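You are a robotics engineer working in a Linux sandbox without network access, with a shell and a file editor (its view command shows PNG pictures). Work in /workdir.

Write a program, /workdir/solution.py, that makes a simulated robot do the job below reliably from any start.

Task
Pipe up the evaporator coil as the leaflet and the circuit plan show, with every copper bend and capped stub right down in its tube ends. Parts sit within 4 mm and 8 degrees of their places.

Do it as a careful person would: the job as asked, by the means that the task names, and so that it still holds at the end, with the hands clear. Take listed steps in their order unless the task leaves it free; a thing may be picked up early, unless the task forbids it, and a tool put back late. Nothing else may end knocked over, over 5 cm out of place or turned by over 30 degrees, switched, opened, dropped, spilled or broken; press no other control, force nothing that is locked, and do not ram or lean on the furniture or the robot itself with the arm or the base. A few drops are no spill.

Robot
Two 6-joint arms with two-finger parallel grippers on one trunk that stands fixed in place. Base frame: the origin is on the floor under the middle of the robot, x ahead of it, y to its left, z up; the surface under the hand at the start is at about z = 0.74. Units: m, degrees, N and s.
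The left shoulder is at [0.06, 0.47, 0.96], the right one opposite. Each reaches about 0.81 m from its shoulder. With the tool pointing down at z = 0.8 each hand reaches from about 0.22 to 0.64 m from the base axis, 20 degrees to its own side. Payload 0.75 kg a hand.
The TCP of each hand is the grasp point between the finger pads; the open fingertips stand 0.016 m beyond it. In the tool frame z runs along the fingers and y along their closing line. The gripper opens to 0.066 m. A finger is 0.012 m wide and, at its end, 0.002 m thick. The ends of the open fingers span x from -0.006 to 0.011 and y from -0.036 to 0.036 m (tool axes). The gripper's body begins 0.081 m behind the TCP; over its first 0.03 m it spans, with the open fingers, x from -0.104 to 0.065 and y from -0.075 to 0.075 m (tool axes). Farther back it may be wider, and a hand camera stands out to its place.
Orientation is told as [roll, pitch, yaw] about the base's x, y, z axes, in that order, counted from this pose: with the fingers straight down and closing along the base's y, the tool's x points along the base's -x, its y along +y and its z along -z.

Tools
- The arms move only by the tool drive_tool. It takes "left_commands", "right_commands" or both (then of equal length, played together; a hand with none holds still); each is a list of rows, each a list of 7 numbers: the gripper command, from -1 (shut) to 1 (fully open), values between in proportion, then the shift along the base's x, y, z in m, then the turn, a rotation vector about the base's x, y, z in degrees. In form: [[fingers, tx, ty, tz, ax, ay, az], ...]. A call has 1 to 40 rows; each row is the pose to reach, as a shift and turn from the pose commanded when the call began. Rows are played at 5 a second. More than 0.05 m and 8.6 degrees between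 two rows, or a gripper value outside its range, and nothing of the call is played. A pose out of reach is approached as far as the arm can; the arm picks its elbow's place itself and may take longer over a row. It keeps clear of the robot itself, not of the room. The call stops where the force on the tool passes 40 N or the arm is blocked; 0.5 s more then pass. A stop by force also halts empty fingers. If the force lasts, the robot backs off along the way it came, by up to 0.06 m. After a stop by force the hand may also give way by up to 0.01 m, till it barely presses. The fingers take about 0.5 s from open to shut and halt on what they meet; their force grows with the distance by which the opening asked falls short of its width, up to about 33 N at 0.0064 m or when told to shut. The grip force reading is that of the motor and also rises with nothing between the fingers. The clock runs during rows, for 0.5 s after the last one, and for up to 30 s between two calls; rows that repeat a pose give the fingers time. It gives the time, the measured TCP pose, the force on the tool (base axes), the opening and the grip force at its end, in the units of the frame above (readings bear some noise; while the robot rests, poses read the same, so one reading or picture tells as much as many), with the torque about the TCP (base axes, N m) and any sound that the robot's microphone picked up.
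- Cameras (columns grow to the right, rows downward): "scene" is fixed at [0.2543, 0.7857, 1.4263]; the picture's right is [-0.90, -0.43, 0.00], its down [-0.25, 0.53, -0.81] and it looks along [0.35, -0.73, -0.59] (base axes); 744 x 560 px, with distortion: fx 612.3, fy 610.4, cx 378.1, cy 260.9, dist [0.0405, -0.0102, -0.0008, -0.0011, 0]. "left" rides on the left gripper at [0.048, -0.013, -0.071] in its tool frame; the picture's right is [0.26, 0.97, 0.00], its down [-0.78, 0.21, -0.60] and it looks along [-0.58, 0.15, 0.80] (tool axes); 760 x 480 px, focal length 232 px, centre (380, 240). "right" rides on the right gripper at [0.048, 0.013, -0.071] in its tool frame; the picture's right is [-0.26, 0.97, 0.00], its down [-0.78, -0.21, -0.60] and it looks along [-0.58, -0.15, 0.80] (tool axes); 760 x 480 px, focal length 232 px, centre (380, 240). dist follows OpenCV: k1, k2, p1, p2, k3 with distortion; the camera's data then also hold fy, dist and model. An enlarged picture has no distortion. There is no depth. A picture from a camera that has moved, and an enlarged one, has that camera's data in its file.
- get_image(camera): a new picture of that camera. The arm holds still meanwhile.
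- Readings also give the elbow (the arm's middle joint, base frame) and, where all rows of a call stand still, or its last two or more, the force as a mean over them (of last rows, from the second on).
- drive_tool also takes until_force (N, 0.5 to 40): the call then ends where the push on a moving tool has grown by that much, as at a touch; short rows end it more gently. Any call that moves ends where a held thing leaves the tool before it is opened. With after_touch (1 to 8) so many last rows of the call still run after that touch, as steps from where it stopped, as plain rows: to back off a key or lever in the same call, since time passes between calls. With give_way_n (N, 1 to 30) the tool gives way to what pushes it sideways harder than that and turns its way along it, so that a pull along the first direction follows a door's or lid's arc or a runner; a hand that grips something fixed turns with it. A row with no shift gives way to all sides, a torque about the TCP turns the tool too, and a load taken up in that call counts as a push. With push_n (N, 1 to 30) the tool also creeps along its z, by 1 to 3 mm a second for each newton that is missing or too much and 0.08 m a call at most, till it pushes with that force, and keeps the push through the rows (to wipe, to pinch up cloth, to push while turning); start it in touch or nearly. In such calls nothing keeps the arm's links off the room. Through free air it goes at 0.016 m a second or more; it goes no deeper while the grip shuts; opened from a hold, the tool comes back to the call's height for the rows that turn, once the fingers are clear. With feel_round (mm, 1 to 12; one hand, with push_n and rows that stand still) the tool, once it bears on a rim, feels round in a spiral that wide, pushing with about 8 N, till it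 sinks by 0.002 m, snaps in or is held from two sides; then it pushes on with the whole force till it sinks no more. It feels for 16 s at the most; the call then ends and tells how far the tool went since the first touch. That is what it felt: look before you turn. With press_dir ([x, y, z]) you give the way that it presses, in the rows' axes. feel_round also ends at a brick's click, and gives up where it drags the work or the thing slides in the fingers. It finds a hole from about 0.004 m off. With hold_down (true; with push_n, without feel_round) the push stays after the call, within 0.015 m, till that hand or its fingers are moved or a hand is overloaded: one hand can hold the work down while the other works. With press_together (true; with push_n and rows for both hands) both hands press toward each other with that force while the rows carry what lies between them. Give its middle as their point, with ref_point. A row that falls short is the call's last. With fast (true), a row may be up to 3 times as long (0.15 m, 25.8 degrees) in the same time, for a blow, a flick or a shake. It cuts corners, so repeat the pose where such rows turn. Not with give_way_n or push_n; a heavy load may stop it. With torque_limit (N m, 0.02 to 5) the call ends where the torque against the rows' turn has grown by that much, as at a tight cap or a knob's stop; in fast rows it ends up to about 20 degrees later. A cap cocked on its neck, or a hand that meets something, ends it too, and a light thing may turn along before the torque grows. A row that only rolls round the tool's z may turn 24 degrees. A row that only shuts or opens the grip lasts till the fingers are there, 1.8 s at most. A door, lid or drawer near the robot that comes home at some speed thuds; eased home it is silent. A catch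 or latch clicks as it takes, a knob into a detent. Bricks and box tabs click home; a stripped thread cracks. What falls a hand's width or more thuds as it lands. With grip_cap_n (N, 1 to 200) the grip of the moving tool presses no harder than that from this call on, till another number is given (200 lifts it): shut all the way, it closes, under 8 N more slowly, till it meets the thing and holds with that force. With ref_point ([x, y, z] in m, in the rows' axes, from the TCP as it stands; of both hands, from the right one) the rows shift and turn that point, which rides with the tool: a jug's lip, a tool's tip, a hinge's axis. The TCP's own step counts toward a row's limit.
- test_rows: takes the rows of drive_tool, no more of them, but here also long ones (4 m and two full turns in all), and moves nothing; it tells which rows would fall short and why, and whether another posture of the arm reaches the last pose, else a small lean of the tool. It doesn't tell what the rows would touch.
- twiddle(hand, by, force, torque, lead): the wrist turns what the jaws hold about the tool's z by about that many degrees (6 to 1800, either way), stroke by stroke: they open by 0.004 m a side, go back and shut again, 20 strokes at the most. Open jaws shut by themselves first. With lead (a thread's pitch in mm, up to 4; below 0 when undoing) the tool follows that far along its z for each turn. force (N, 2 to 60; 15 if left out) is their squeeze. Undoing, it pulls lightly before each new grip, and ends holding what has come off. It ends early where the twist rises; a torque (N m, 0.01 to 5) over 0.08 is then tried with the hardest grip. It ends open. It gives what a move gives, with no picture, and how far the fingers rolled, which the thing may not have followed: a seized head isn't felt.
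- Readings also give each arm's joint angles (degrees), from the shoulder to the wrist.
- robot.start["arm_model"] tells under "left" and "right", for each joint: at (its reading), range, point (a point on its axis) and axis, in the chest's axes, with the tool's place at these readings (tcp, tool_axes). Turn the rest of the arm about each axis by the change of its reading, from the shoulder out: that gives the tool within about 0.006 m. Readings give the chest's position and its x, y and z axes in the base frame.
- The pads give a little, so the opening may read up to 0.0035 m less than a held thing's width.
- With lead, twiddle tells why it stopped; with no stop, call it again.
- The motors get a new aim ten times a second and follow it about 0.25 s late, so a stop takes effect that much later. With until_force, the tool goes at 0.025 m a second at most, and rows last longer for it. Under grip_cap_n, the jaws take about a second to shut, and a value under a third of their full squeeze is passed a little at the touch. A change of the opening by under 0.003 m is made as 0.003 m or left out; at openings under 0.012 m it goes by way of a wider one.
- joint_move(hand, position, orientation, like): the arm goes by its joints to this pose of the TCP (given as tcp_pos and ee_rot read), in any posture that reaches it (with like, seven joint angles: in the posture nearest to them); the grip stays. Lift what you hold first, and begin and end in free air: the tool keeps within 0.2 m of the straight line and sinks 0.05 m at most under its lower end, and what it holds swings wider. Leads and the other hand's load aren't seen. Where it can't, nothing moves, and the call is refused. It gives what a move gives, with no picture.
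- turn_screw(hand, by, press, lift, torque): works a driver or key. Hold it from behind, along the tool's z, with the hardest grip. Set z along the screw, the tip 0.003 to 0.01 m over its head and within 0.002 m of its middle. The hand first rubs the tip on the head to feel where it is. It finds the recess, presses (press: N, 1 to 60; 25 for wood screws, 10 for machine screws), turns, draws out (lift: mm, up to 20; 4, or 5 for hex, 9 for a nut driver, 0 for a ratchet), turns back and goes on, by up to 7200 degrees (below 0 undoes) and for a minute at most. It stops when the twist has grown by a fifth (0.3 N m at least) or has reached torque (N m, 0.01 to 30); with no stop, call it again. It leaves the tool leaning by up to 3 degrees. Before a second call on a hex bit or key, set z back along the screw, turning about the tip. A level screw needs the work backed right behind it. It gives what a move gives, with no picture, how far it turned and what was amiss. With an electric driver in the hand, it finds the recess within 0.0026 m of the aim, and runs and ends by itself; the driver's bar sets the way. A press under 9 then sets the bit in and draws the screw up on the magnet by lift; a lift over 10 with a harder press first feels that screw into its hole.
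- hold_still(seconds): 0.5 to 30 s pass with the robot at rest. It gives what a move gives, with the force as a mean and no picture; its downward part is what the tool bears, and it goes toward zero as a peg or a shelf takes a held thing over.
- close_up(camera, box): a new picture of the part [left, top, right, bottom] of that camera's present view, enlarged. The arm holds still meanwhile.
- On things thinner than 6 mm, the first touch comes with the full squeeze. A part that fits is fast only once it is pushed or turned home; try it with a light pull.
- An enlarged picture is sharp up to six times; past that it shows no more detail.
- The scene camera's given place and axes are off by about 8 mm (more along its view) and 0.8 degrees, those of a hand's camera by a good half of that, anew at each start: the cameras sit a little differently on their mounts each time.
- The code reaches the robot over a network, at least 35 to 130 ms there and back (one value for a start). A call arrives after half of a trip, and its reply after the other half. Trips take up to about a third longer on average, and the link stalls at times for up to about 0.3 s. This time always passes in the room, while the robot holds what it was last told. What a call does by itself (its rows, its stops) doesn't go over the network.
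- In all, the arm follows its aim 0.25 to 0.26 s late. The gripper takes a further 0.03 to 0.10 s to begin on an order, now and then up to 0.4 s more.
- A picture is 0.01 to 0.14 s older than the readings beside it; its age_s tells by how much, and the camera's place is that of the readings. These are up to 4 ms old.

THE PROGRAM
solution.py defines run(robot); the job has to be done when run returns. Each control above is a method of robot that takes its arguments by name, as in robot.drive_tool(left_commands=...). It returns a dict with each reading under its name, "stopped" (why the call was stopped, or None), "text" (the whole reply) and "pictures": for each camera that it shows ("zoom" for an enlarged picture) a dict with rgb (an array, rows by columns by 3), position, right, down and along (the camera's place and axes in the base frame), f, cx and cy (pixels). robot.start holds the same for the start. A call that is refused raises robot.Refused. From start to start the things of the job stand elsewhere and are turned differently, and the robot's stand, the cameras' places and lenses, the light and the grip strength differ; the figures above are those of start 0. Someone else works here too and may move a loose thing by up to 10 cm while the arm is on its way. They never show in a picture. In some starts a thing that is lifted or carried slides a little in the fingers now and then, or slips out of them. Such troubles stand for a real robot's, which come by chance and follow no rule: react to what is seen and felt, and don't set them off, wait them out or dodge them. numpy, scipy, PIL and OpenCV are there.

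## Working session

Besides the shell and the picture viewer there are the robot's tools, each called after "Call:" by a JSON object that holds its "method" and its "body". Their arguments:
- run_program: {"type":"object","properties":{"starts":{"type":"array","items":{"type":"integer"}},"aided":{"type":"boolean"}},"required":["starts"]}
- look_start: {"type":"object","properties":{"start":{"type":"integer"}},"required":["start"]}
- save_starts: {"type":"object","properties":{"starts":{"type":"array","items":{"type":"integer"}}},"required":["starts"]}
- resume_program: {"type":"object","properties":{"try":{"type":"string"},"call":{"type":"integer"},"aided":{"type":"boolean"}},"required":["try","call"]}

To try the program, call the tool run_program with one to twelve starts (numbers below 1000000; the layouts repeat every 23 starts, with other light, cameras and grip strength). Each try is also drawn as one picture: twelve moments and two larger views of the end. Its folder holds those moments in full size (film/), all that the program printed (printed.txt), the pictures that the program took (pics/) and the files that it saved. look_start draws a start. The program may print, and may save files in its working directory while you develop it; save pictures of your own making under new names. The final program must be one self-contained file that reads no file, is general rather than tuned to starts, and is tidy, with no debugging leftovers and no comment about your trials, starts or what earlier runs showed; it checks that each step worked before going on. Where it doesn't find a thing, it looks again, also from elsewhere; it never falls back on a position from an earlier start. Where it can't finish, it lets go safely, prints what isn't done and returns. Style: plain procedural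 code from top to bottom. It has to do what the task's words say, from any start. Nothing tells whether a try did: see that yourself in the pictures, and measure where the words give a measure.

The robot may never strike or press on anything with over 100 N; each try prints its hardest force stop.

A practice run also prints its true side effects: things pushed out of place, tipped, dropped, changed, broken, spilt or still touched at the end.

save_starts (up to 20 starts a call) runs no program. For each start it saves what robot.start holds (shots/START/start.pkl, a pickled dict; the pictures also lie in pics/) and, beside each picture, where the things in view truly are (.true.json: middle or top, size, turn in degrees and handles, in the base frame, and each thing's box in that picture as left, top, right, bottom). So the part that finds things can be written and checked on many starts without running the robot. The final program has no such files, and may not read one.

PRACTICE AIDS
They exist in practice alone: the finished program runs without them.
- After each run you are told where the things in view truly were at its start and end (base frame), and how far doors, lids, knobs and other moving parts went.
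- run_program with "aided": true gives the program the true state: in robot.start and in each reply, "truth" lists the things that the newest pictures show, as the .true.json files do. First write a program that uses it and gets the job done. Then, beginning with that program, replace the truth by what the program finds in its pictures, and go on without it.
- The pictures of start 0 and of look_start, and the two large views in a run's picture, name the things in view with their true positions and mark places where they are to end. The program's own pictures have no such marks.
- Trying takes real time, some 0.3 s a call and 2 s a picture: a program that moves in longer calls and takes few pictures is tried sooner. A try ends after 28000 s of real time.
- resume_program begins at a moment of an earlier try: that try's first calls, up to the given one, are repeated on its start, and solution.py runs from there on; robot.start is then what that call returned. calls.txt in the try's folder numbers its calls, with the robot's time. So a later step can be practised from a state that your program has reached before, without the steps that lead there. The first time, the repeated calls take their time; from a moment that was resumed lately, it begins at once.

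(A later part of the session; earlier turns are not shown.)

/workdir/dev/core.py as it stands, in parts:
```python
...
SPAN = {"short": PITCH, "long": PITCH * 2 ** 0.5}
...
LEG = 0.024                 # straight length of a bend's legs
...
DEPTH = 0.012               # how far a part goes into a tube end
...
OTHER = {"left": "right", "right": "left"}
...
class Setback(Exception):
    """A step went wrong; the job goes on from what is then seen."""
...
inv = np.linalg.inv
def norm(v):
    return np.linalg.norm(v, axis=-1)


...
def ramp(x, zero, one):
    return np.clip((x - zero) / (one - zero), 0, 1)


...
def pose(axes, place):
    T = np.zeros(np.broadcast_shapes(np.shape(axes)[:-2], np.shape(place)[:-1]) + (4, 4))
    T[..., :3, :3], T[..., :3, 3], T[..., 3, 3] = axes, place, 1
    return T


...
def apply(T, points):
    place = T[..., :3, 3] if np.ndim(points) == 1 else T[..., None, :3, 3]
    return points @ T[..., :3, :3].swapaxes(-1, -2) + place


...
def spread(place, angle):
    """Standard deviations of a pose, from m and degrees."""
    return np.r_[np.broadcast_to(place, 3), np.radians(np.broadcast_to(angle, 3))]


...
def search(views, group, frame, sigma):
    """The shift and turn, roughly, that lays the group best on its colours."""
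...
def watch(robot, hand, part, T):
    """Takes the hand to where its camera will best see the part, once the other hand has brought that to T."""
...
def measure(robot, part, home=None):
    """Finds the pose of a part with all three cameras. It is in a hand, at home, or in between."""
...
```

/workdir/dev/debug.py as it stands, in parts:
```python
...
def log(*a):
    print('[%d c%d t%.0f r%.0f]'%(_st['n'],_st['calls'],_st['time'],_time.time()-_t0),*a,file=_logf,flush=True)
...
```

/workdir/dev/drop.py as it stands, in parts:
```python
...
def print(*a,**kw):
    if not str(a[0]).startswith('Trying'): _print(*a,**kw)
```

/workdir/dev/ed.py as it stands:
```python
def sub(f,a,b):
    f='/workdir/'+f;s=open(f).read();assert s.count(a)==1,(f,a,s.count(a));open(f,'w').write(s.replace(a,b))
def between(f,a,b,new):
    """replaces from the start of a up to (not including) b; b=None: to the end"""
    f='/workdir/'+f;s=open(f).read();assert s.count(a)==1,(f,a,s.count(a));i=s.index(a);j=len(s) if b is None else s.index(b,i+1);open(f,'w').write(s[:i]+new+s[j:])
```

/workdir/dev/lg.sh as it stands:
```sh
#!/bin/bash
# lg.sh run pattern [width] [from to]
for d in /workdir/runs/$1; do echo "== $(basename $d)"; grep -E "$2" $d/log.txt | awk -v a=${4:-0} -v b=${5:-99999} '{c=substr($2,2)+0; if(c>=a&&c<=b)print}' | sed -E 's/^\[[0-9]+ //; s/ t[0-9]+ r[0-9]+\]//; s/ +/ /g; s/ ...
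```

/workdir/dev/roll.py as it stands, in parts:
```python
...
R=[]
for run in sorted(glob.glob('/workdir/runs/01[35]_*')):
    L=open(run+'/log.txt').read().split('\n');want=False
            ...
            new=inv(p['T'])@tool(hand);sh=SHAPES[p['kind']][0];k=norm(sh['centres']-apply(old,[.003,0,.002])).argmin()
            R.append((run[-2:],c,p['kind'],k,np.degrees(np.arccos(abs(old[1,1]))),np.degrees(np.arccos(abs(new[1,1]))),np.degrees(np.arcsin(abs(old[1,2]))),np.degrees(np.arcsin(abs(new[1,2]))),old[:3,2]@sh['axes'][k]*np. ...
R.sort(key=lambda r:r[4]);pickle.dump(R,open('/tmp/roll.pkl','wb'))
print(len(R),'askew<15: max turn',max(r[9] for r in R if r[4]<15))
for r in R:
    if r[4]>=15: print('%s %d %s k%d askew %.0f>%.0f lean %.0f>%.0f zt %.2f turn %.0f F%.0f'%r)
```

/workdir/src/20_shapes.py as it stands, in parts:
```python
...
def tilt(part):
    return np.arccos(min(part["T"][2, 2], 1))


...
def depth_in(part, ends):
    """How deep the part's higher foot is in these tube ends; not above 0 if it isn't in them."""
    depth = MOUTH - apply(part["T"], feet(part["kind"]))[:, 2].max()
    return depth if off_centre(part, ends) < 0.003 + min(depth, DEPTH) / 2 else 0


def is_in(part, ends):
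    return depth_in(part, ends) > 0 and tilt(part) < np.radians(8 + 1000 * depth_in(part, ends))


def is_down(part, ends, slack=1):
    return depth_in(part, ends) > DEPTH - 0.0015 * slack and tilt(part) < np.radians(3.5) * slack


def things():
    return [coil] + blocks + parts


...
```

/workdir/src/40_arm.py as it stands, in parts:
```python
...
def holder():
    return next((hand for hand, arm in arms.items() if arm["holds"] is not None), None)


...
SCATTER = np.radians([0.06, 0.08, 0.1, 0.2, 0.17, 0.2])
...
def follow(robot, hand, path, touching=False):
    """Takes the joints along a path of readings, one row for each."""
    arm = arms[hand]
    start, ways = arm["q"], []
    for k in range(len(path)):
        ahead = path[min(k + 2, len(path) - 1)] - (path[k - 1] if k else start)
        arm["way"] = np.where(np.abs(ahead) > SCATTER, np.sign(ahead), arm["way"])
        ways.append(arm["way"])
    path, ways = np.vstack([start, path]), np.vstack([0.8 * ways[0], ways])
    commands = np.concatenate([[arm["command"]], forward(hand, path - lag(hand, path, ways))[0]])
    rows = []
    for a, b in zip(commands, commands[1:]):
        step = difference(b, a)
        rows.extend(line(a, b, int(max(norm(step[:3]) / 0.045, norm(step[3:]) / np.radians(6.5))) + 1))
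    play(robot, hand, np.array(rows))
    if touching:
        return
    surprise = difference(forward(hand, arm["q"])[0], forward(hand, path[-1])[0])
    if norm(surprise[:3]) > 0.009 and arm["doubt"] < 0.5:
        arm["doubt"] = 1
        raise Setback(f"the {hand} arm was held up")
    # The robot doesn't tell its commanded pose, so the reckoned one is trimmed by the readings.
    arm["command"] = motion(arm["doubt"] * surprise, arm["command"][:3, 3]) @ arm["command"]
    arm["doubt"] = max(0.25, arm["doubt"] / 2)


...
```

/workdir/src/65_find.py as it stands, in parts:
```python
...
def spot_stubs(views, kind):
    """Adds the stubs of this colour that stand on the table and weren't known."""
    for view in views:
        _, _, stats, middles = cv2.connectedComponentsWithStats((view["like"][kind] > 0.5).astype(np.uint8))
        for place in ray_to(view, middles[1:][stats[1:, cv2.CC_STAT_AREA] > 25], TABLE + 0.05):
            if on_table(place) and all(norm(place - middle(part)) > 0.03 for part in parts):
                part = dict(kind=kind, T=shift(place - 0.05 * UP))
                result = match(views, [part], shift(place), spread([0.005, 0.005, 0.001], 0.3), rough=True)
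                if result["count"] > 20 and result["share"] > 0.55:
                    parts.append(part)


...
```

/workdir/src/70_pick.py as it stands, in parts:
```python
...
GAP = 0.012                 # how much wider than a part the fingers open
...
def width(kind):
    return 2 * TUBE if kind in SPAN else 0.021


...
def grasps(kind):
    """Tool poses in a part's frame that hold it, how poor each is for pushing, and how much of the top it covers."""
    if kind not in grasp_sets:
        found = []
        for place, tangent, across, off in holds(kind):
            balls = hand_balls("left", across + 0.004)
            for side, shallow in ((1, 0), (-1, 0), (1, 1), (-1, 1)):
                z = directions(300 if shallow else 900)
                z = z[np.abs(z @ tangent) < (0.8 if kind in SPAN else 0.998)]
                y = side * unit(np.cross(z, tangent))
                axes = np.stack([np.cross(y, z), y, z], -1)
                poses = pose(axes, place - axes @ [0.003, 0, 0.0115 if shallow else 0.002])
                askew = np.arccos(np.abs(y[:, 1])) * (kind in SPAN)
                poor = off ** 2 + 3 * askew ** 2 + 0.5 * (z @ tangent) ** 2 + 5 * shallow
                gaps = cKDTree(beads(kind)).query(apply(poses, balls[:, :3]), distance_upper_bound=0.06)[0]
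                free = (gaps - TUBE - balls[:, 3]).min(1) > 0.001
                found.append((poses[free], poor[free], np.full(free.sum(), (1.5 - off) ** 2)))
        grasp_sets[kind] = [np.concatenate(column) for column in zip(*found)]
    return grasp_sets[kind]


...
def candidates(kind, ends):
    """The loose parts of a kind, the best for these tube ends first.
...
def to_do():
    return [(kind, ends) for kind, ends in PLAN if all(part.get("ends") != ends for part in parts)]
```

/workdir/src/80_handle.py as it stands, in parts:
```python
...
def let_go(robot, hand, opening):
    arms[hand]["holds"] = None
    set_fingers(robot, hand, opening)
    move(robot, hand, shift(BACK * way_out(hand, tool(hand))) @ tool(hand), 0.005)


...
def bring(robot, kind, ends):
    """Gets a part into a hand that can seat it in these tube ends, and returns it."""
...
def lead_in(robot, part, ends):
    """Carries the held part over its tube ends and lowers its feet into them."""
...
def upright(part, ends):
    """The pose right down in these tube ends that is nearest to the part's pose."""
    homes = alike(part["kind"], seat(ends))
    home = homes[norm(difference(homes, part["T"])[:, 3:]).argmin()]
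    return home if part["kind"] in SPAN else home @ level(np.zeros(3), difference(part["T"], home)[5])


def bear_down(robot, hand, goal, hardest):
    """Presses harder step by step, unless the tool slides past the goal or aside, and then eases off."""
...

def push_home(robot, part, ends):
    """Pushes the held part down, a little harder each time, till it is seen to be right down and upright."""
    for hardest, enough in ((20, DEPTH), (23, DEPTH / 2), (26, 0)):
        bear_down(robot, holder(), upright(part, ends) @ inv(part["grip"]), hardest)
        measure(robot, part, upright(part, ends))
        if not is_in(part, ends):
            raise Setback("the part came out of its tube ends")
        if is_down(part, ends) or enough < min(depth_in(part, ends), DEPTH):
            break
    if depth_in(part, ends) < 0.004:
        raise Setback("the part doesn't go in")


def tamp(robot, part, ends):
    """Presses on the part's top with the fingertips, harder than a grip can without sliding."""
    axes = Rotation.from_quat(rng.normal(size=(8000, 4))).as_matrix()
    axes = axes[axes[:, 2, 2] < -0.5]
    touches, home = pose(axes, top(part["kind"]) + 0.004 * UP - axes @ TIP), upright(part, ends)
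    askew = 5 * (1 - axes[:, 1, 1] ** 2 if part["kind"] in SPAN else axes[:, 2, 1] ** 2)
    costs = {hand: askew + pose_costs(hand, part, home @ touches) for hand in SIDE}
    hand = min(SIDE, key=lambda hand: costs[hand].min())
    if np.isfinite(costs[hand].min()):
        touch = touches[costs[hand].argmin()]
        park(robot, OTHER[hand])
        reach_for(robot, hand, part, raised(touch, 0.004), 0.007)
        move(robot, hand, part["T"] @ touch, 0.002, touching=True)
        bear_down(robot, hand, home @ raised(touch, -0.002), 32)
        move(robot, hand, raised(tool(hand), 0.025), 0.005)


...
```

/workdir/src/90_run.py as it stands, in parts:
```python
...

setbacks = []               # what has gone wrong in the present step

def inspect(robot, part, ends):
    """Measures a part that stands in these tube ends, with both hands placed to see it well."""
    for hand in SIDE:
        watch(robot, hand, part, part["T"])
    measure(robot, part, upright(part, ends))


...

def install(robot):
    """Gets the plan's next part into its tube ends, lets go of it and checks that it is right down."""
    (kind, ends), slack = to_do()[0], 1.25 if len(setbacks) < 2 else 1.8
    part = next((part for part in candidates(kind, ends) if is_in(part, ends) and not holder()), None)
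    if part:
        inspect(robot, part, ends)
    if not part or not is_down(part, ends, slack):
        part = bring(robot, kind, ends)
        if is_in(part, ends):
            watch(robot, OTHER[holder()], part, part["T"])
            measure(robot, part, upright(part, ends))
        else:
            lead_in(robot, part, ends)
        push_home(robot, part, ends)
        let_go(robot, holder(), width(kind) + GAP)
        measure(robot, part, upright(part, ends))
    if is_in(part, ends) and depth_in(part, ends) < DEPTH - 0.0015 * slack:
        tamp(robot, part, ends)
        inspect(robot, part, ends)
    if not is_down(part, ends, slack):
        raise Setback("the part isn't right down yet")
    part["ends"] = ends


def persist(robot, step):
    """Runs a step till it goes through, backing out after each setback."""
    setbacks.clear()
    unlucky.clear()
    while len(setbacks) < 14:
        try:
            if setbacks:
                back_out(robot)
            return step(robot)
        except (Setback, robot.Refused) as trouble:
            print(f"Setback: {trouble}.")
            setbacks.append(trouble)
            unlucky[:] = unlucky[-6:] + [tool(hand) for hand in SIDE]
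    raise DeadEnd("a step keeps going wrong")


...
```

```bash
cd /workdir && python3 - <<'E'
import sys; sys.path.insert(0,'dev')
from ed import *
sub('dev/roll.py',"            R.append((","            ph=np.radians(np.arange(0,180,.5));r=SPAN[p['kind']]/2;C=np.c_[r*np.cos(ph),0*ph,LEG+r*np.sin(ph)];X=apply(inv(new),C);j=norm((X-[.003,0,.002])*[1,.3,.1]).argmin();t=np.array([-np.sin(ph[j]),0,np.cos(ph[j])]);phi=(np.degrees(ph[j])-90)*np.sign(new[:3,0]@t)\n            R.append((")
sub('dev/roll.py',",gf))",",gf,phi,X[j,2]*1e3,X[j,1]*1e3))")
between('dev/roll.py',"for r in R:\n",None,'''for kind in SPAN:
    print(kind,' | '.join('phi%.0f z%.0f a%.0f zt%.1f %s'%(r[11],r[12],r[4],r[8],'ROLL%.0f'%(r[4]-r[5]) if r[4]-r[5]>4.5 else '.') for r in sorted(R,key=lambda r:r[11]) if r[4]>=22 and r[2]==kind))
''')
E
python3 dev/roll.py
```

```text
137 askew<15: max turn 6.795828003061203
short phi-56 z2 a38 zt-0.5 . | phi-46 z3 a22 zt-0.4 . | phi-45 z0 a30 zt0.0 ROLL9 | phi-44 z-0 a35 zt-0.3 ROLL19 | phi-42 z1 a30 zt-0.2 ROLL8 | phi-24 z3 a28 zt0.2 . | phi-23 z3 a31 zt0.2 . | phi-22 z2 a37 zt0.4 . | phi-22 z2 a32 zt0.3 ROLL6 | phi-22 z3 a39 zt0.3 . | phi-20 z2 a28 zt0.2 . | phi-20 z2 a31 zt0.2 . | phi-20 z5 a25 zt0.2 . | phi-20 z3 a25 zt0.2 . | phi-20 z2 a24 zt0.3 . | phi-2 z2 a39 zt-0.3 . | phi-1 z1 a44 zt0.5 . | phi-0 z3 a44 zt-0.2 . | phi0 z3 a50 zt-0.2 . | phi0 z2 a31 zt-0.4 . | phi0 z2 a47 zt-0.1 . | phi3 z3 a29 zt-0.1 . | phi22 z2 a35 zt-0.2 . | phi22 z3 a31 zt-0.4 . | phi22 z3 a42 zt-0.2 . | phi22 z-0 a49 zt-0.1 ROLL26 | phi22 z2 a23 zt-0.1 . | phi22 z3 a35 zt-0.2 . | phi22 z-1 a42 zt-0.1 ROLL20 | phi22 z2 a56 zt0.1 . | phi23 z2 a26 zt0.0 . | phi23 z2 a47 zt-0.3 . | phi23 z-1 a53 zt0.1 ROLL20 | phi24 z3 a40 zt-0.3 . | phi24 z-2 a50 zt-0.0 ROLL29 | phi24 z-1 a24 zt-0.4 . |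 phi24 z5 a42 zt0.1 . | phi25 z-1 a35 zt-0.2 ROLL25 | phi46 z5 a32 zt0.1 . | phi48 z0 a29 zt-0.1 ROLL12 | phi52 z-2 a39 zt0.2 ROLL35 | phi75 z11 a40 zt0.4 .
long phi-56 z4 a40 zt-0.4 . | phi-44 z2 a28 zt0.0 . | phi-44 z3 a37 zt-0.3 . | phi-22 z-0 a41 zt-0.2 ROLL14 | phi-22 z2 a50 zt0.1 . | phi-21 z1 a46 zt-0.3 ROLL8 | phi-20 z-1 a41 zt-0.2 ROLL16 | phi-19 z-0 a27 zt-0.1 ROLL12 | phi-2 z0 a24 zt0.1 ROLL9 | phi0 z1 a27 zt-0.1 ROLL12 | phi1 z0 a26 zt-0.1 ROLL12 | phi1 z1 a28 zt-0.1 ROLL8 | phi2 z-1 a29 zt0.1 ROLL11 | phi3 z-1 a33 zt-0.2 ROLL19 | phi20 z2 a36 zt0.1 . | phi22 z2 a24 zt0.0 . | phi23 z0 a25 zt-0.2 ROLL6 | phi45 z3 a40 zt-0.1 .
```

```bash
cd /workdir && dev/lg.sh "015_start19" "PICK blue|SIGHT|fingers" 120 545 660 | grep -A5 "PICK blue \[5"; python3 - <<'E'
import sys; sys.path.insert(0,'dev')
from ed import *
between('src/40_arm.py','''    start, ways = arm["q"], []''','''    commands = np.concatenate''','''    since, ways = arm["q"], []
    for k in range(len(path)):
        ahead = path[min(k + 2, len(path) - 1)] - since
        turning = np.abs(ahead) > SCATTER
        arm["way"], since = np.where(turning, np.sign(ahead), arm["way"]), np.where(turning, path[k], since)
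        ways.append(arm["way"])
    path, ways = np.vstack([arm["q"], path]), np.vstack([0.8 * ways[0], ways])
''')
between('src/80_handle.py','def push_home','def tamp','''def push_home(robot, part, ends):
    """Pushes the held part down, a little harder each time, and rights it gently should it lean."""
    for hardest, enough in ((20, DEPTH), (23, DEPTH / 2), (26, 0)):
        goal = upright(part, ends) @ inv(part["grip"])
        bear_down(robot, holder(), goal, 8 if is_deep(part, ends) else hardest)
        measure(robot, part, upright(part, ends))
        if not is_in(part, ends):
            raise Setback("the part came out of its tube ends")
        if is_down(part, ends) or (not is_deep(part, ends) and depth_in(part, ends) > enough):
            break
    if depth_in(part, ends) < 0.004:
        raise Setback("the part doesn't go in")


''')
between('src/20_shapes.py','def is_down','def things','''def is_deep(part, ends, slack=1):
    return depth_in(part, ends) > DEPTH - 0.0015 * slack


def is_down(part, ends, slack=1):
    return is_deep(part, ends, slack) and tilt(part) < np.radians(3.5) * slack


''')
between('src/90_run.py','def install','def persist','''def install(robot):
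    """Gets the plan's next part into its tube ends, lets go of it and checks that it is right down."""
    (kind, ends), slack = to_do()[0], 1.25 if setbacks.count(NOT_DOWN) < 2 else 1.8
    part = next((part for part in candidates(kind, ends) if is_in(part, ends) and not holder()), None)
    if part:
        inspect(robot, part, ends)
    if not part or not is_down(part, ends, slack):
        part = bring(robot, kind, ends)
        if is_in(part, ends):
            watch(robot, OTHER[holder()], part, part["T"])
            measure(robot, part, upright(part, ends))
        else:
            lead_in(robot, part, ends)
        push_home(robot, part, ends)
        let_go(robot, holder(), width(kind) + GAP)
        measure(robot, part, upright(part, ends))
    if is_in(part, ends) and not is_deep(part, ends, slack):
        tamp(robot, part, ends)
        inspect(robot, part, ends)
    if not is_down(part, ends, slack):
        raise Setback(NOT_DOWN)
    part["ends"] = ends


''')
sub('src/90_run.py','setbacks.append(trouble)','setbacks.append(str(trouble))')
sub('src/90_run.py','setbacks = []  ','NOT_DOWN = "the part isn\'t right down yet"\nsetbacks = []  ')
sub('src/70_pick.py','''                poses = pose(axes, place - axes @ [0.003, 0, 0.0115 if shallow else 0.002])
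                askew = np.arccos(np.abs(y[:, 1])) * (kind in SPAN)
''','''                askew = np.arccos(np.abs(y[:, 1])) * (kind in SPAN)
                beyond = np.maximum(0.0115 * shallow, 0.002 + 0.003 * ramp(askew, 0.2, 0.4))
                poses = pose(axes, place - 0.003 * axes[..., 0] - beyond[:, None] * z)
''')
sub('src/65_find.py','spread([0.005, 0.005, 0.001], 0.3)','spread([0.005, 0.005, 0.003], 0.3)')
E
python3 dev/build.py dev && N=6 dev/mocks.sh 4 7 10
```

```text
c615 PICK blue [514 -318 741] [(2 6)] 0.6 right [-1 2 53] [-0.23 0.39 -0.89] [-0.86 -0.51 0]
c620 SIGHT 59 0.98 [512.1 -316.6 747.3] tilt 0.0
c623 SIGHT 57 0.95 [512.1 -316.6 747.5] tilt 0.3
c626 SIGHT 59 0.97 [512 -316.9 747.7] tilt 0.2
c627 fingers right 0.0 F [-0.4 -0.9 3.1] open 0.0194 24.8
MOCK 7 4 seated 14 sim 1032 pics 273 real 91| handovers 14-14
MOCK 10 4 seated 13 sim 1122 pics 294 real 101| handovers 15-14
```

```bash
cd /workdir && cat /tmp/o10 | cut -c1-100; grep -E "CHECK" /tmp/mock10/log.txt | cut -c1-250
```

```text
released short [[0.7, -0.1, -12.0], [0.4, -0.1, -12.0]]
released short [[0.4, -0.2, -12.0], [0.2, -0.2, -12.0]]
released short [[-0.2, -0.2, -11.8], [0.0, -0.2, -11.9]]
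released short [[0.2, -0.1, -12.0], [0.2, 0.2, -12.0]]
released short [[0.4, 0.0, -11.7], [0.4, 0.0, -11.9]]
released short [[0.2, 0.2, -11.9], [0.2, 0.3, -12.1]]
released short [[-0.0, -1.2, -11.9], [-0.0, -0.5, -12.0]]
released short [[0.2, -0.4, -12.0], [0.2, 0.1, -11.9]]
released long [[0.6, -0.2, -12.0], [0.4, 0.0, -12.0]]
released long [[1.5, -1.8, -11.8], [1.3, -1.9, -12.2]]
released blue [[0.8, 0.1, -12.0]]
released blue [[-0.6, -0.2, -12.0]]
released red [[0.1, 0.0, -12.0]]
released red [[0.2, -0.2, -12.0]]
MOCK 10 4 seated 13 sim 1122 pics 294 real 101
[14 c724 t1122 r101] CHECK [(0.4, 0), (0.3, 1), (0.4, 1), (0.3, 1), (0.6, 0), (0.2, 0), (0.5, 0), (1.0, 1), (0.1, 1), (0.4, 1), (0.3, 0), (0.8, 0), (0.2, 0), (0.2, 0)] [] cpu 2.1
```

```bash
cd /workdir && cat > dev/lat.py <<'E'
import sys,re,glob,numpy as np
np.set_printoptions(precision=2,suppress=True,linewidth=200)
R=[]
for run in sorted(glob.glob('/workdir/runs/'+sys.argv[1])):
    L=[l for l in open(run+'/log.txt') if re.search(r'\]   (move|press) ',l)]
    for i,l in enumerate(L):
        if re.search(r'press \w+ 6 ',l):
            R.append([[float(x) for x in re.search(r'err \[([^\]]*)\]',m).group(1).split()][:3] for m in L[i-4:i+1]])
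            if np.hypot(*R[-1][2][:2])>1.7: print(run[-2:],l.split()[1],np.array(R[-1]).tolist())
R=np.array(R);print(len(R),'rms lateral',np.sqrt((R[...,:2]**2).sum(2).mean(0)),'z mean',R[...,2].mean(0),'sd',R[...,2].std(0))
for k in range(3):
    a,b=R[:,k,:2].ravel(),R[:,k+1,:2].ravel();g=a@b/(a@a);print(k,'gain %.2f resid %.2f'%(g,np.sqrt(2*((b-g*a)**2).mean())))
E
python3 dev/lat.py "015_*"
```

```text
12 c170 [[0.6, 1.4, -1.8], [1.2, 0.6, 2.4], [-1.1, 1.6, -2.5], [-0.1, 0.6, -0.7], [0.5, -0.2, 5.4]]
14 c409 [[-0.7, 0.2, 0.4], [-0.3, 0.3, -1.0], [2.0, -0.3, 0.0], [0.8, -0.2, 0.5], [-0.0, 0.1, 5.9]]
14 c681 [[-0.1, 0.2, -1.7], [0.1, -0.2, -4.1], [-1.0, 1.4, 0.7], [-0.1, 0.3, 1.3], [-1.3, -0.0, 6.5]]
114 rms lateral [0.99 0.8  0.88 0.7  0.79] z mean [ 0.11  0.19 -0.39  0.31  7.39] sd [1.46 1.38 1.28 0.83 1.37]
0 gain 0.22 resid 0.77
1 gain 0.17 resid 0.87
2 gain 0.30 resid 0.64
```

```bash
cd /workdir && rm -rf runs/014_start48 runs/014_start74 runs/014_start27; grep -c "experiment" solution.py; tail -3 solution.py
```

```text
0
    except Exception:
        import traceback;log(traceback.format_exc());print('CRASH',traceback.format_exc()[-400:])
    _pickle.dump(_moves,open('moves.pkl','wb'))
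```

Call:
{"method": "run_program", "body": {"starts": [20,21,22,6,7,10,11,37]}}

```text
start 20: the program ran to its end; ended at 1190 s after 721 calls; force stops 0; side effects: none; picture: runs/016_start20/film.png
truly, at the start (base frame, m): short return bend middle [0.535, 0.332, 0.776], turned -85.0 degrees; short return bend middle [0.584, 0.336, 0.776], turned -85.0 degrees; short return bend middle [0.634, 0.34, 0.776], turned -85.0 degrees; short return bend middle [0.684, 0.344, 0.776], turned -85.0 degrees; short return bend middle [0.734, 0.349, 0.776], turned -85.0 degrees; red inlet stub middle [0.267, 0.271, 0.771], turned 102.0 degrees; red inlet stub middle [0.374, 0.309, 0.771], turned 90.0 degrees; short return bend middle [0.531, -0.344, 0.776], turned -85.0 degrees; short return bend middle [0.581, -0.34, 0.776], turned -85.0 degrees; short return bend middle [0.63, -0.335, 0.776], turned -85.0 degrees; long crossover bend middle [0.68, -0.33, 0.782], turned -85.0 degrees; long crossover bend middle [0.73, -0.326, 0.782], turned -85.0 degrees; blue outlet stub middle [0.479, -0.324, 0.779], turned -85.0 degrees; blue outlet stub middle [0.369, -0.309, 0.771], turned -133.0 degrees
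truly, at the end (base frame, m): short return bend middle [0.626, 0.064, 0.882], turned -91.0 degrees; short return bend middle [0.526, 0.066, 0.882], turned -91.0 degrees; short return bend middle [0.6, -0.06, 0.882], turned 179.0 degrees; short return bend middle [0.601, -0.009, 0.882], turned 179.0 degrees; short return bend middle [0.603, 0.14, 0.881], turned 179.0 degrees; red inlet stub middle [0.525, -0.059, 0.884], turned -101.0 degrees; red inlet stub middle [0.529, 0.14, 0.884], turned -30.0 degrees; short return bend middle [0.623, -0.136, 0.882], turned -91.0 degrees; short return bend middle [0.549, -0.11, 0.881], turned 180.0 degrees; short return bend middle [0.548, -0.21, 0.881], turned -1.0 degrees; long crossover bend middle [0.551, 0.015, 0.887], turned -136.0 degrees; long crossover bend middle [0.597, -0.186, 0.887], turned -46.0 degrees; blue outlet stub middle [0.523, -0.159, 0.884], turned 54.0 degrees; blue outlet stub middle [0.577, 0.09, 0.884], turned -52.0 degrees; drilled bend block middle [0.605, -0.337, 0.75], turned -85.0 degrees

start 21: the program ran to its end; ended at 1337 s after 779 calls; force stops 0; side effects: none; picture: runs/016_start21/film.png
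truly, at the start (base frame, m): short return bend middle [0.502, 0.37, 0.776], turned -104.0 degrees; short return bend middle [0.551, 0.357, 0.776], turned -104.0 degrees; short return bend middle [0.599, 0.345, 0.776], turned -104.0 degrees; short return bend middle [0.647, 0.333, 0.776], turned -104.0 degrees; short return bend middle [0.696, 0.32, 0.776], turned -104.0 degrees; red inlet stub middle [0.465, 0.484, 0.771], turned -54.0 degrees; red inlet stub middle [0.281, 0.182, 0.771], turned 21.0 degrees; short return bend middle [0.555, -0.313, 0.776], turned -93.0 degrees; short return bend middle [0.605, -0.316, 0.776], turned -93.0 degrees; short return bend middle [0.655, -0.319, 0.776], turned -93.0 degrees; long crossover bend middle [0.705, -0.321, 0.782], turned -93.0 degrees; long crossover bend middle [0.755, -0.324, 0.782], turned -93.0 degrees; blue outlet stub middle [0.409, -0.237, 0.771], turned -103.0 degrees; blue outlet stub middle [0.5, -0.371, 0.771], turned -171.0 degrees; drilled bend block middle [0.575, 0.351, 0.75], turned -104.0 degrees
truly, at the end (base frame, m): short return bend middle [0.614, 0.119, 0.881], turned -88.0 degrees; short return bend middle [0.513, 0.115, 0.882], turned -88.0 degrees; short return bend middle [0.594, -0.006, 0.881], turned -177.0 degrees; short return bend middle [0.592, 0.044, 0.882], turned -177.0 degrees; short return bend middle [0.586, 0.195, 0.882], turned -177.0 degrees; red inlet stub middle [0.511, 0.189, 0.884], turned 165.0 degrees; red inlet stub middle [0.52, -0.011, 0.885], turned -79.0 degrees; short return bend middle [0.622, -0.08, 0.882], turned -88.0 degrees; short return bend middle [0.546, -0.058, 0.881], turned -177.0 degrees; short return bend middle [0.551, -0.157, 0.882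], turned -178.0 degrees; long crossover bend middle [0.541, 0.066, 0.887], turned -132.0 degrees; long crossover bend middle [0.599, -0.132, 0.887], turned -42.0 degrees; blue outlet stub middle [0.563, 0.142, 0.884], turned -162.0 degrees; blue outlet stub middle [0.524, -0.109, 0.884], turned 129.0 degrees; drilled bend block middle [0.576, 0.351, 0.75], turned -104.0 degrees

start 22: the program ran to its end; ended at 1298 s after 735 calls; force stops 0; side effects: none; picture: runs/016_start22/film.png
truly, at the start (base frame, m): short return bend middle [0.503, 0.331, 0.776], turned -78.0 degrees; short return bend middle [0.552, 0.342, 0.776], turned -78.0 degrees; short return bend middle [0.601, 0.352, 0.776], turned -78.0 degrees; short return bend middle [0.65, 0.362, 0.776], turned -78.0 degrees; short return bend middle [0.699, 0.373, 0.776], turned -78.0 degrees; red inlet stub middle [0.337, 0.215, 0.771], turned -37.0 degrees; red inlet stub middle [0.378, 0.115, 0.771], turned 97.0 degrees; short return bend middle [0.596, -0.352, 0.776], turned -73.0 degrees; short return bend middle [0.644, -0.337, 0.776], turned -73.0 degrees; short return bend middle [0.692, -0.323, 0.776], turned -73.0 degrees; long crossover bend middle [0.739, -0.308, 0.782], turned -73.0 degrees; long crossover bend middle [0.787, -0.293, 0.782], turned -73.0 degrees; blue outlet stub middle [0.43, -0.206, 0.771], turned 81.0 degrees; blue outlet stub middle [0.476, -0.325, 0.771], turned -122.0 degrees
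truly, at the end (base frame, m): short return bend middle [0.644, 0.09, 0.882], turned -85.0 degrees; short return bend middle [0.545, 0.08, 0.881], turned -84.0 degrees; short return bend middle [0.633, -0.037, 0.881], turned -174.0 degrees; short return bend middle [0.628, 0.013, 0.881], turned -174.0 degrees; short return bend middle [0.613, 0.162, 0.882], turned 6.0 degrees; red inlet stub middle [0.539, 0.154, 0.884], turned -158.0 degrees; red inlet stub middle [0.558, -0.043, 0.884], turned 97.0 degrees; short return bend middle [0.665, -0.109, 0.881], turned -84.0 degrees; short return bend middle [0.588, -0.092, 0.881], turned 6.0 degrees; short return bend middle [0.598, -0.192, 0.882], turned 6.0 degrees; long crossover bend middle [0.576, 0.033, 0.887], turned -129.0 degrees; long crossover bend middle [0.646, -0.16, 0.887], turned -39.0 degrees; blue outlet stub middle [0.593, 0.11, 0.884], turned -118.0 degrees; blue outlet stub middle [0.568, -0.144, 0.884], turned 18.0 degrees; drilled bend block middle [0.577, 0.347, 0.75], turned -78.0 degrees

start 6: the program ran to its end; ended at 1205 s after 713 calls; force stops 0; side effects: none; picture: runs/016_start6/film.png
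truly, at the start (base frame, m): short return bend middle [0.555, 0.286, 0.776], turned -81.0 degrees; short return bend middle [0.605, 0.294, 0.776], turned -81.0 degrees; short return bend middle [0.654, 0.302, 0.776], turned -81.0 degrees; short return bend middle [0.703, 0.31, 0.776], turned -81.0 degrees; short return bend middle [0.753, 0.319, 0.776], turned -81.0 degrees; red inlet stub middle [0.351, 0.249, 0.771], turned -60.0 degrees; red inlet stub middle [0.377, 0.117, 0.771], turned -91.0 degrees; short return bend middle [0.551, -0.399, 0.776], turned -95.0 degrees; short return bend middle [0.601, -0.404, 0.776], turned -95.0 degrees; short return bend middle [0.651, -0.409, 0.776], turned -95.0 degrees; long crossover bend middle [0.7, -0.413, 0.782], turned -95.0 degrees; long crossover bend middle [0.75, -0.418, 0.782], turned -95.0 degrees; blue outlet stub middle [0.49, -0.281, 0.771], turned -48.0 degrees; blue outlet stub middle [0.414, -0.394, 0.771], turned 177.0 degrees
truly, at the end (base frame, m): short return bend middle [0.652, 0.045, 0.881], turned -89.0 degrees; short return bend middle [0.551, 0.043, 0.882], turned -89.0 degrees; short return bend middle [0.629, -0.08, 0.881], turned -179.0 degrees; short return bend middle [0.628, -0.029, 0.882], turned -179.0 degrees; short return bend middle [0.625, 0.12, 0.881], turned -180.0 degrees; red inlet stub middle [0.551, 0.118, 0.884], turned 61.0 degrees; red inlet stub middle [0.555, -0.081, 0.884], turned -112.0 degrees; short return bend middle [0.656, -0.155, 0.881], turned -89.0 degrees; short return bend middle [0.58, -0.131, 0.881], turned -178.0 degrees; short return bend middle [0.582, -0.231, 0.882], turned -179.0 degrees; long crossover bend middle [0.578, -0.006, 0.887],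 turned -134.0 degrees; long crossover bend middle [0.632, -0.205, 0.887], turned -44.0 degrees; blue outlet stub middle [0.601, 0.07, 0.884], turned 34.0 degrees; blue outlet stub middle [0.556, -0.182, 0.884], turned 76.0 degrees

start 7: the program ran to its end; ended at 1175 s after 711 calls; force stops 1, the hardest at 40 N; side effects: none; picture: runs/016_start7/film.png
truly, at the start (base frame, m): short return bend middle [0.528, 0.331, 0.776], turned -105.0 degrees; short return bend middle [0.576, 0.318, 0.776], turned -105.0 degrees; short return bend middle [0.625, 0.305, 0.776], turned -105.0 degrees; short return bend middle [0.673, 0.291, 0.776], turned -105.0 degrees; short return bend middle [0.721, 0.278, 0.776], turned -105.0 degrees; red inlet stub middle [0.378, 0.29, 0.771], turned 97.0 degrees; red inlet stub middle [0.431, 0.175, 0.771], turned -110.0 degrees; short return bend middle [0.556, -0.43, 0.776], turned -83.0 degrees; short return bend middle [0.606, -0.424, 0.776], turned -83.0 degrees; short return bend middle [0.656, -0.417, 0.776], turned -83.0 degrees; long crossover bend middle [0.705, -0.411, 0.782], turned -83.0 degrees; long crossover bend middle [0.755, -0.404, 0.782], turned -83.0 degrees; blue outlet stub middle [0.354, -0.262, 0.771], turned -83.0 degrees; blue outlet stub middle [0.469, -0.316, 0.771], turned 46.0 degrees; drilled bend block middle [0.6, 0.311, 0.75], turned -105.0 degrees
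truly, at the end (base frame, m): short return bend middle [0.628, 0.041, 0.881], turned -88.0 degrees; short return bend middle [0.527, 0.037, 0.881], turned -87.0 degrees; short return bend middle [0.608, -0.085, 0.881], turned -178.0 degrees; short return bend middle [0.606, -0.034, 0.882], turned -178.0 degrees; short return bend middle [0.6, 0.115, 0.882], turned -178.0 degrees; red inlet stub middle [0.525, 0.112, 0.884], turned -123.0 degrees; red inlet stub middle [0.534, -0.089, 0.886], turned -31.0 degrees; short return bend middle [0.635, -0.159, 0.881], turned -87.0 degrees; short return bend middle [0.56, -0.137, 0.882], turned 3.0 degrees; short return bend middle [0.564, -0.238, 0.882], turned 2.0 degrees; long crossover bend middle [0.554, -0.011, 0.887], turned -132.0 degrees; long crossover bend middle [0.612, -0.21, 0.887], turned -43.0 degrees; blue outlet stub middle [0.577, 0.063, 0.884], turned -22.0 degrees; blue outlet stub middle [0.536, -0.188, 0.884], turned -54.0 degrees; drilled bend block middle [0.631, -0.42, 0.75], turned -82.0 degrees
Setback: the left arm was stopped: stopped in row 5 (left hand): the force on the tool passed its limit at 40 N (the readings are from after the stop); the commanded pose is now the measured one.

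start 10: the program ran to its end; ended at 1346 s after 790 calls; force stops 0; side effects: none; picture: runs/016_start10/film.png
truly, at the start (base frame, m): short return bend middle [0.556, 0.234, 0.776], turned -106.0 degrees; short return bend middle [0.605, 0.221, 0.776], turned -106.0 degrees; short return bend middle [0.653, 0.207, 0.776], turned -106.0 degrees; short return bend middle [0.701, 0.194, 0.776], turned -106.0 degrees; short return bend middle [0.749, 0.18, 0.776], turned -106.0 degrees; red inlet stub middle [0.532, 0.302, 0.771], turned 22.0 degrees; red inlet stub middle [0.41, 0.061, 0.771], turned 139.0 degrees; short return bend middle [0.457, -0.433, 0.776], turned -96.0 degrees; short return bend middle [0.506, -0.438, 0.776], turned -96.0 degrees; short return bend middle [0.556, -0.444, 0.776], turned -96.0 degrees; long crossover bend middle [0.606, -0.449, 0.782], turned -96.0 degrees; long crossover bend middle [0.655, -0.455, 0.782], turned -96.0 degrees; blue outlet stub middle [0.39, -0.297, 0.771], turned -73.0 degrees; blue outlet stub middle [0.402, -0.559, 0.771], turned -85.0 degrees; blue buffer capacitor middle [0.538, 0.883, 0.768], turned -96.0 degrees; drilled bend block middle [0.531, -0.441, 0.75], turned -96.0 degrees
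truly, at the end (base frame, m): short return bend middle [0.606, -0.04, 0.881], turned -96.0 degrees; short return bend middle [0.505, -0.029, 0.882], turned -97.0 degrees; short return bend middle [0.567, -0.161, 0.881], turned 174.0 degrees; short return bend middle [0.573, -0.111, 0.882], turned 174.0 degrees; short return bend middle [0.589, 0.039, 0.882], turned 173.0 degrees; red inlet stub middle [0.516, 0.045, 0.884], turned -100.0 degrees; red inlet stub middle [0.493, -0.152, 0.884], turned 180.0 degrees; short return bend middle [0.583, -0.239, 0.881], turned 83.0 degrees; short return bend middle [0.512, -0.206, 0.881], turned -6.0 degrees; short return bend middle [0.5, -0.306, 0.882], turned 173.0 degrees; long crossover bend middle [0.525, -0.081, 0.887], turned -141.0 degrees; long crossover bend middle [0.553, -0.286, 0.887], turned -52.0 degrees; blue outlet stub middle [0.56, -0.01, 0.884], turned 45.0 degrees; blue outlet stub middle [0.481, -0.252, 0.884], turned 35.0 degrees; drilled bend block middle [0.532, -0.441, 0.75], turned -97.0 degrees
Setback: the part has slid too far in the fingers.

start 11: the program ran to its end; ended at 1391 s after 845 calls; force stops 0; side effects: none; picture: runs/016_start11/film.png
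truly, at the start (base frame, m): short return bend middle [0.553, 0.344, 0.776], turned -110.0 degrees; short return bend middle [0.599, 0.327, 0.776], turned -110.0 degrees; short return bend middle [0.646, 0.309, 0.776], turned -110.0 degrees; short return bend middle [0.693, 0.292, 0.776], turned -110.0 degrees; short return bend middle [0.74, 0.274, 0.776], turned -110.0 degrees; red inlet stub middle [0.419, 0.154, 0.771], turned 15.0 degrees; red inlet stub middle [0.334, 0.195, 0.771], turned -35.0 degrees; short return bend middle [0.437, -0.383, 0.776], turned -107.0 degrees; short return bend middle [0.485, -0.397, 0.776], turned -107.0 degrees; short return bend middle [0.533, -0.411, 0.776], turned -107.0 degrees; long crossover bend middle [0.581, -0.425, 0.782], turned -107.0 degrees; long crossover bend middle [0.629, -0.44, 0.782], turned -107.0 degrees; blue outlet stub middle [0.414, -0.21, 0.771], turned 122.0 degrees; blue outlet stub middle [0.21, -0.351, 0.771], turned 70.0 degrees; drilled bend block middle [0.509, -0.404, 0.75], turned -107.0 degrees
truly, at the end (base frame, m): short return bend middle [0.622, 0.042, 0.881], turned -101.0 degrees; short return bend middle [0.523, 0.061, 0.882], turned -100.0 degrees; short return bend middle [0.575, -0.076, 0.881], turned 169.0 degrees; short return bend middle [0.584, -0.027, 0.881], turned 169.0 degrees; short return bend middle [0.612, 0.122, 0.882], turned 169.0 degrees; red inlet stub middle [0.501, -0.062, 0.884], turned 67.0 degrees; red inlet stub middle [0.539, 0.134, 0.884], turned -134.0 degrees; short return bend middle [0.585, -0.154, 0.881], turned 79.0 degrees; short return bend middle [0.516, -0.117, 0.882], turned 169.0 degrees; short return bend middle [0.498, -0.214,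 0.881], turned -10.0 degrees; long crossover bend middle [0.54, 0.006, 0.887], turned -146.0 degrees; long crossover bend middle [0.55, -0.2, 0.887], turned -56.0 degrees; blue outlet stub middle [0.579, 0.077, 0.884], turned -162.0 degrees; blue outlet stub middle [0.483, -0.16, 0.884], turned -168.0 degrees; drilled bend block middle [0.509, -0.404, 0.75], turned -107.0 degrees
Setback: the left arm was held up.
Setback: the part isn't right down yet.

start 37: the program ran to its end; ended at 1428 s after 844 calls; force stops 0; side effects: none; picture: runs/016_start37/film.png
truly, at the start (base frame, m): short return bend middle [0.579, 0.312, 0.776], turned -96.0 degrees; short return bend middle [0.629, 0.306, 0.776], turned -96.0 degrees; short return bend middle [0.679, 0.301, 0.776], turned -96.0 degrees; short return bend middle [0.728, 0.296, 0.776], turned -96.0 degrees; short return bend middle [0.778, 0.291, 0.776], turned -96.0 degrees; red inlet stub middle [0.642, 0.451, 0.771], turned -99.0 degrees; red inlet stub middle [0.48, 0.15, 0.771], turned 158.0 degrees; short return bend middle [0.524, -0.361, 0.776], turned -90.0 degrees; short return bend middle [0.574, -0.362, 0.776], turned -90.0 degrees; short return bend middle [0.624, -0.362, 0.776], turned -90.0 degrees; long crossover bend middle [0.674, -0.362, 0.782], turned -90.0 degrees; long crossover bend middle [0.724, -0.363, 0.782], turned -90.0 degrees; blue outlet stub middle [0.361, -0.247, 0.771], turned 115.0 degrees; blue outlet stub middle [0.393, -0.204, 0.771], turned 51.0 degrees; drilled bend block middle [0.599, -0.362, 0.75], turned -90.0 degrees
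truly, at the end (base frame, m): short return bend middle [0.663, 0.077, 0.882], turned -95.0 degrees; short return bend middle [0.564, 0.087, 0.882], turned -96.0 degrees; short return bend middle [0.626, -0.046, 0.882], turned 175.0 degrees; short return bend middle [0.631, 0.006, 0.882], turned 174.0 degrees; short return bend middle [0.647, 0.154, 0.881], turned 174.0 degrees; red inlet stub middle [0.572, 0.161, 0.884], turned -139.0 degrees; red inlet stub middle [0.552, -0.038, 0.884], turned 118.0 degrees; short return bend middle [0.644, -0.122, 0.882], turned -96.0 degrees; short return bend middle [0.571, -0.091, 0.882], turned 174.0 degrees; short return bend middle [0.561, -0.19, 0.882], turned -6.0 degrees; long crossover bend middle [0.584, 0.035, 0.887], turned -140.0 degrees; long crossover bend middle [0.614, -0.169, 0.887], turned -51.0 degrees; blue outlet stub middle [0.543, -0.136, 0.884], turned -124.0 degrees; blue outlet stub middle [0.616, 0.107, 0.884], turned -169.0 degrees; drilled bend block middle [0.599, -0.362, 0.75], turned -90.0 degrees
Setback: the part has slid too far in the fingers.
Setback: the left arm was stopped: stopped in row 5 (left hand): the held thing left the tool; the commanded pose is now the measured one.
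```

```bash
cd /workdir; sed -i "s#runs/01\[35\]_\*'#runs/'+sys.argv[1]#" dev/roll.py; python3 dev/roll.py "016_*" | sed -E 's/phi-?[0-9]+ //g; s/ zt-?[0-9.]+//g'; python3 dev/lat.py "016_*" | tail -4 | head -1; dev/lg.sh "016_start*" "SETBACK in install|held up|SETDOWN|TAMP" 70 | sed -E 's/SETBACK in install/SB/' | tr '\n' '|' | sed 's/==/\n==/g'; echo; dev/lg.sh "016_start7" "PICK|MEAS|SETBACK in install|DONE|press|fingers|SIGHT|CHECK" 130 612 665
```

```text
87 askew<15: max turn 8.723228678309242
short z4 a22 . | z3 a31 ROLL10 | z6 a26 . | z6 a38 . | z6 a28 . | z6 a34 . | z4 a25 . | z6 a34 . | z4 a32 . | z4 a50 ROLL19 | z8 a41 . | z4 a47 . | z5 a43 ROLL5 | z5 a56 . | z6 a36 . | z6 a42 . | z4 a35 . | z6 a40 . | z5 a48 . | z1 a49 ROLL25 | z4 a34 . | z6 a29 . | z6 a55 . | z4 a48 . | z7 a39 . | z5 a38 . | z3 a23 . | z7 a41 . | z6 a29 . | z5 a39 . | z6 a49 .
long z6 a24 . | z7 a38 . | z6 a41 . | z5 a42 . | z7 a24 . | z6 a31 . | z4 a33 ROLL6 | z7 a40 . | z6 a34 . | z6 a37 . | z5 a34 .
112 rms lateral [0.98 0.8  0.82 0.73 0.64] z mean [ 0.02  0.16 -0.18  0.52  7.59] sd [1.16 1.06 1.22 1.05 0.94]

== 016_start10|c74 SB the part has slid too far in the fingers|c697 TAMP|c773 TAMP|
== 016_start11|c305 SETBACK in move the left arm was held up|c305 SB the left arm was held up|c629 TAMP|c636 SB the part isn't right down yet|c702 TAMP|c784 TAMP|
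== 016_start20|
== 016_start21|c620 TAMP|
== 016_start22|c585 TAMP|
== 016_start37|c80 SB the part has slid too far in the fingers|c384 SB the left arm was stopped: stopped in row 5 (le|
== 016_start6|
== 016_start7|c223 SB the left arm was stopped: stopped in row 5 (le|
== 016_start7
c614 SIGHT 80 0.90 [444 174.8 739.3] tilt 0.2
c616 SIGHT 67 0.79 [443.5 174.6 739.3] tilt 0.3
c618 SIGHT 62 0.81 [443.5 174 739] tilt 0.2
c619 fingers left 0.0 F [2.9 -0.3 3.1] open 0.0191 22.7
c628 MEAS 147 0.84 off 2.4 z 38.8 tilt 1.0 grip [-0.1 -0.5 54.7]
c633 MEAS 102 0.78 off 1.1 z 19.4 tilt 0.2 grip [-0.2 -0.5 54.7]
c636 press left 6 err [0.9 -0.4 9 -0.1 -0.4 -0.1] F [-2.7 4.9 6.6] open 0.0191
c639 MEAS 83 0.77 off 1.0 z 8.7 tilt 0.3 grip [-0.2 -0.9 54.9]
c640 press left 8 err [1.4 -0.4 8.4 -0.1 -0.2 -0.1] F [0.9 -1.4 8.8] open 0.0191
c641 press left 12 err [1.3 -1 5 -0.1 -0.3 -0.4] F [4.0 -3.8 11.9] open 0.0191
c642 press left 16 err [1.2 -1 3.5 -0 -0.5 -0.4] F [6.1 -6.9 13.3] open 0.0188
c643 press left 20 err [1.1 -1.4 1 -0.2 -0.4 -0.3] F [-4.9 9.3 15.7] open 0.0188
c644 press left 20 err [1.2 -1.4 0.6 -0 -0.3 -0.3] F [-1.1 1.6 14.9] open 0.0188
c645 press left 0 err [0.3 0.4 0.3 0 0 -0] F [-0.8 2.3 -2.6] open 0.0188
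c648 MEAS 56 0.68 off 0.7 z 1.5 tilt 3.5 grip [0 -0.8 54.3]
c649 fingers left 0.033 F [0.6 0.8 0.2] open 0.033 0.0
c653 MEAS 158 0.87 off 0.7 z 1.7 tilt 3.6 grip [0 -0.8 54.3]
c653 DONE 13 red z 1.7 tilt 3.6
c653 PICK red [390 290 740] [(2 0)] 0.6 left [3 -2 51] [-0.38 0.19 -0.9] [0.46 0.89 -0]
c658 SIGHT 28 1.00 [390.1 289.5 740.2] tilt 0.0
c660 SIGHT 28 1.00 [390.4 289.3 740] tilt 0.0
c662 SIGHT 48 1.00 [390.4 289.2 739.8] tilt 0.1
c663 fingers left 0.0 F [-3.5 2.7 4.8] open 0.0195 22.9
```

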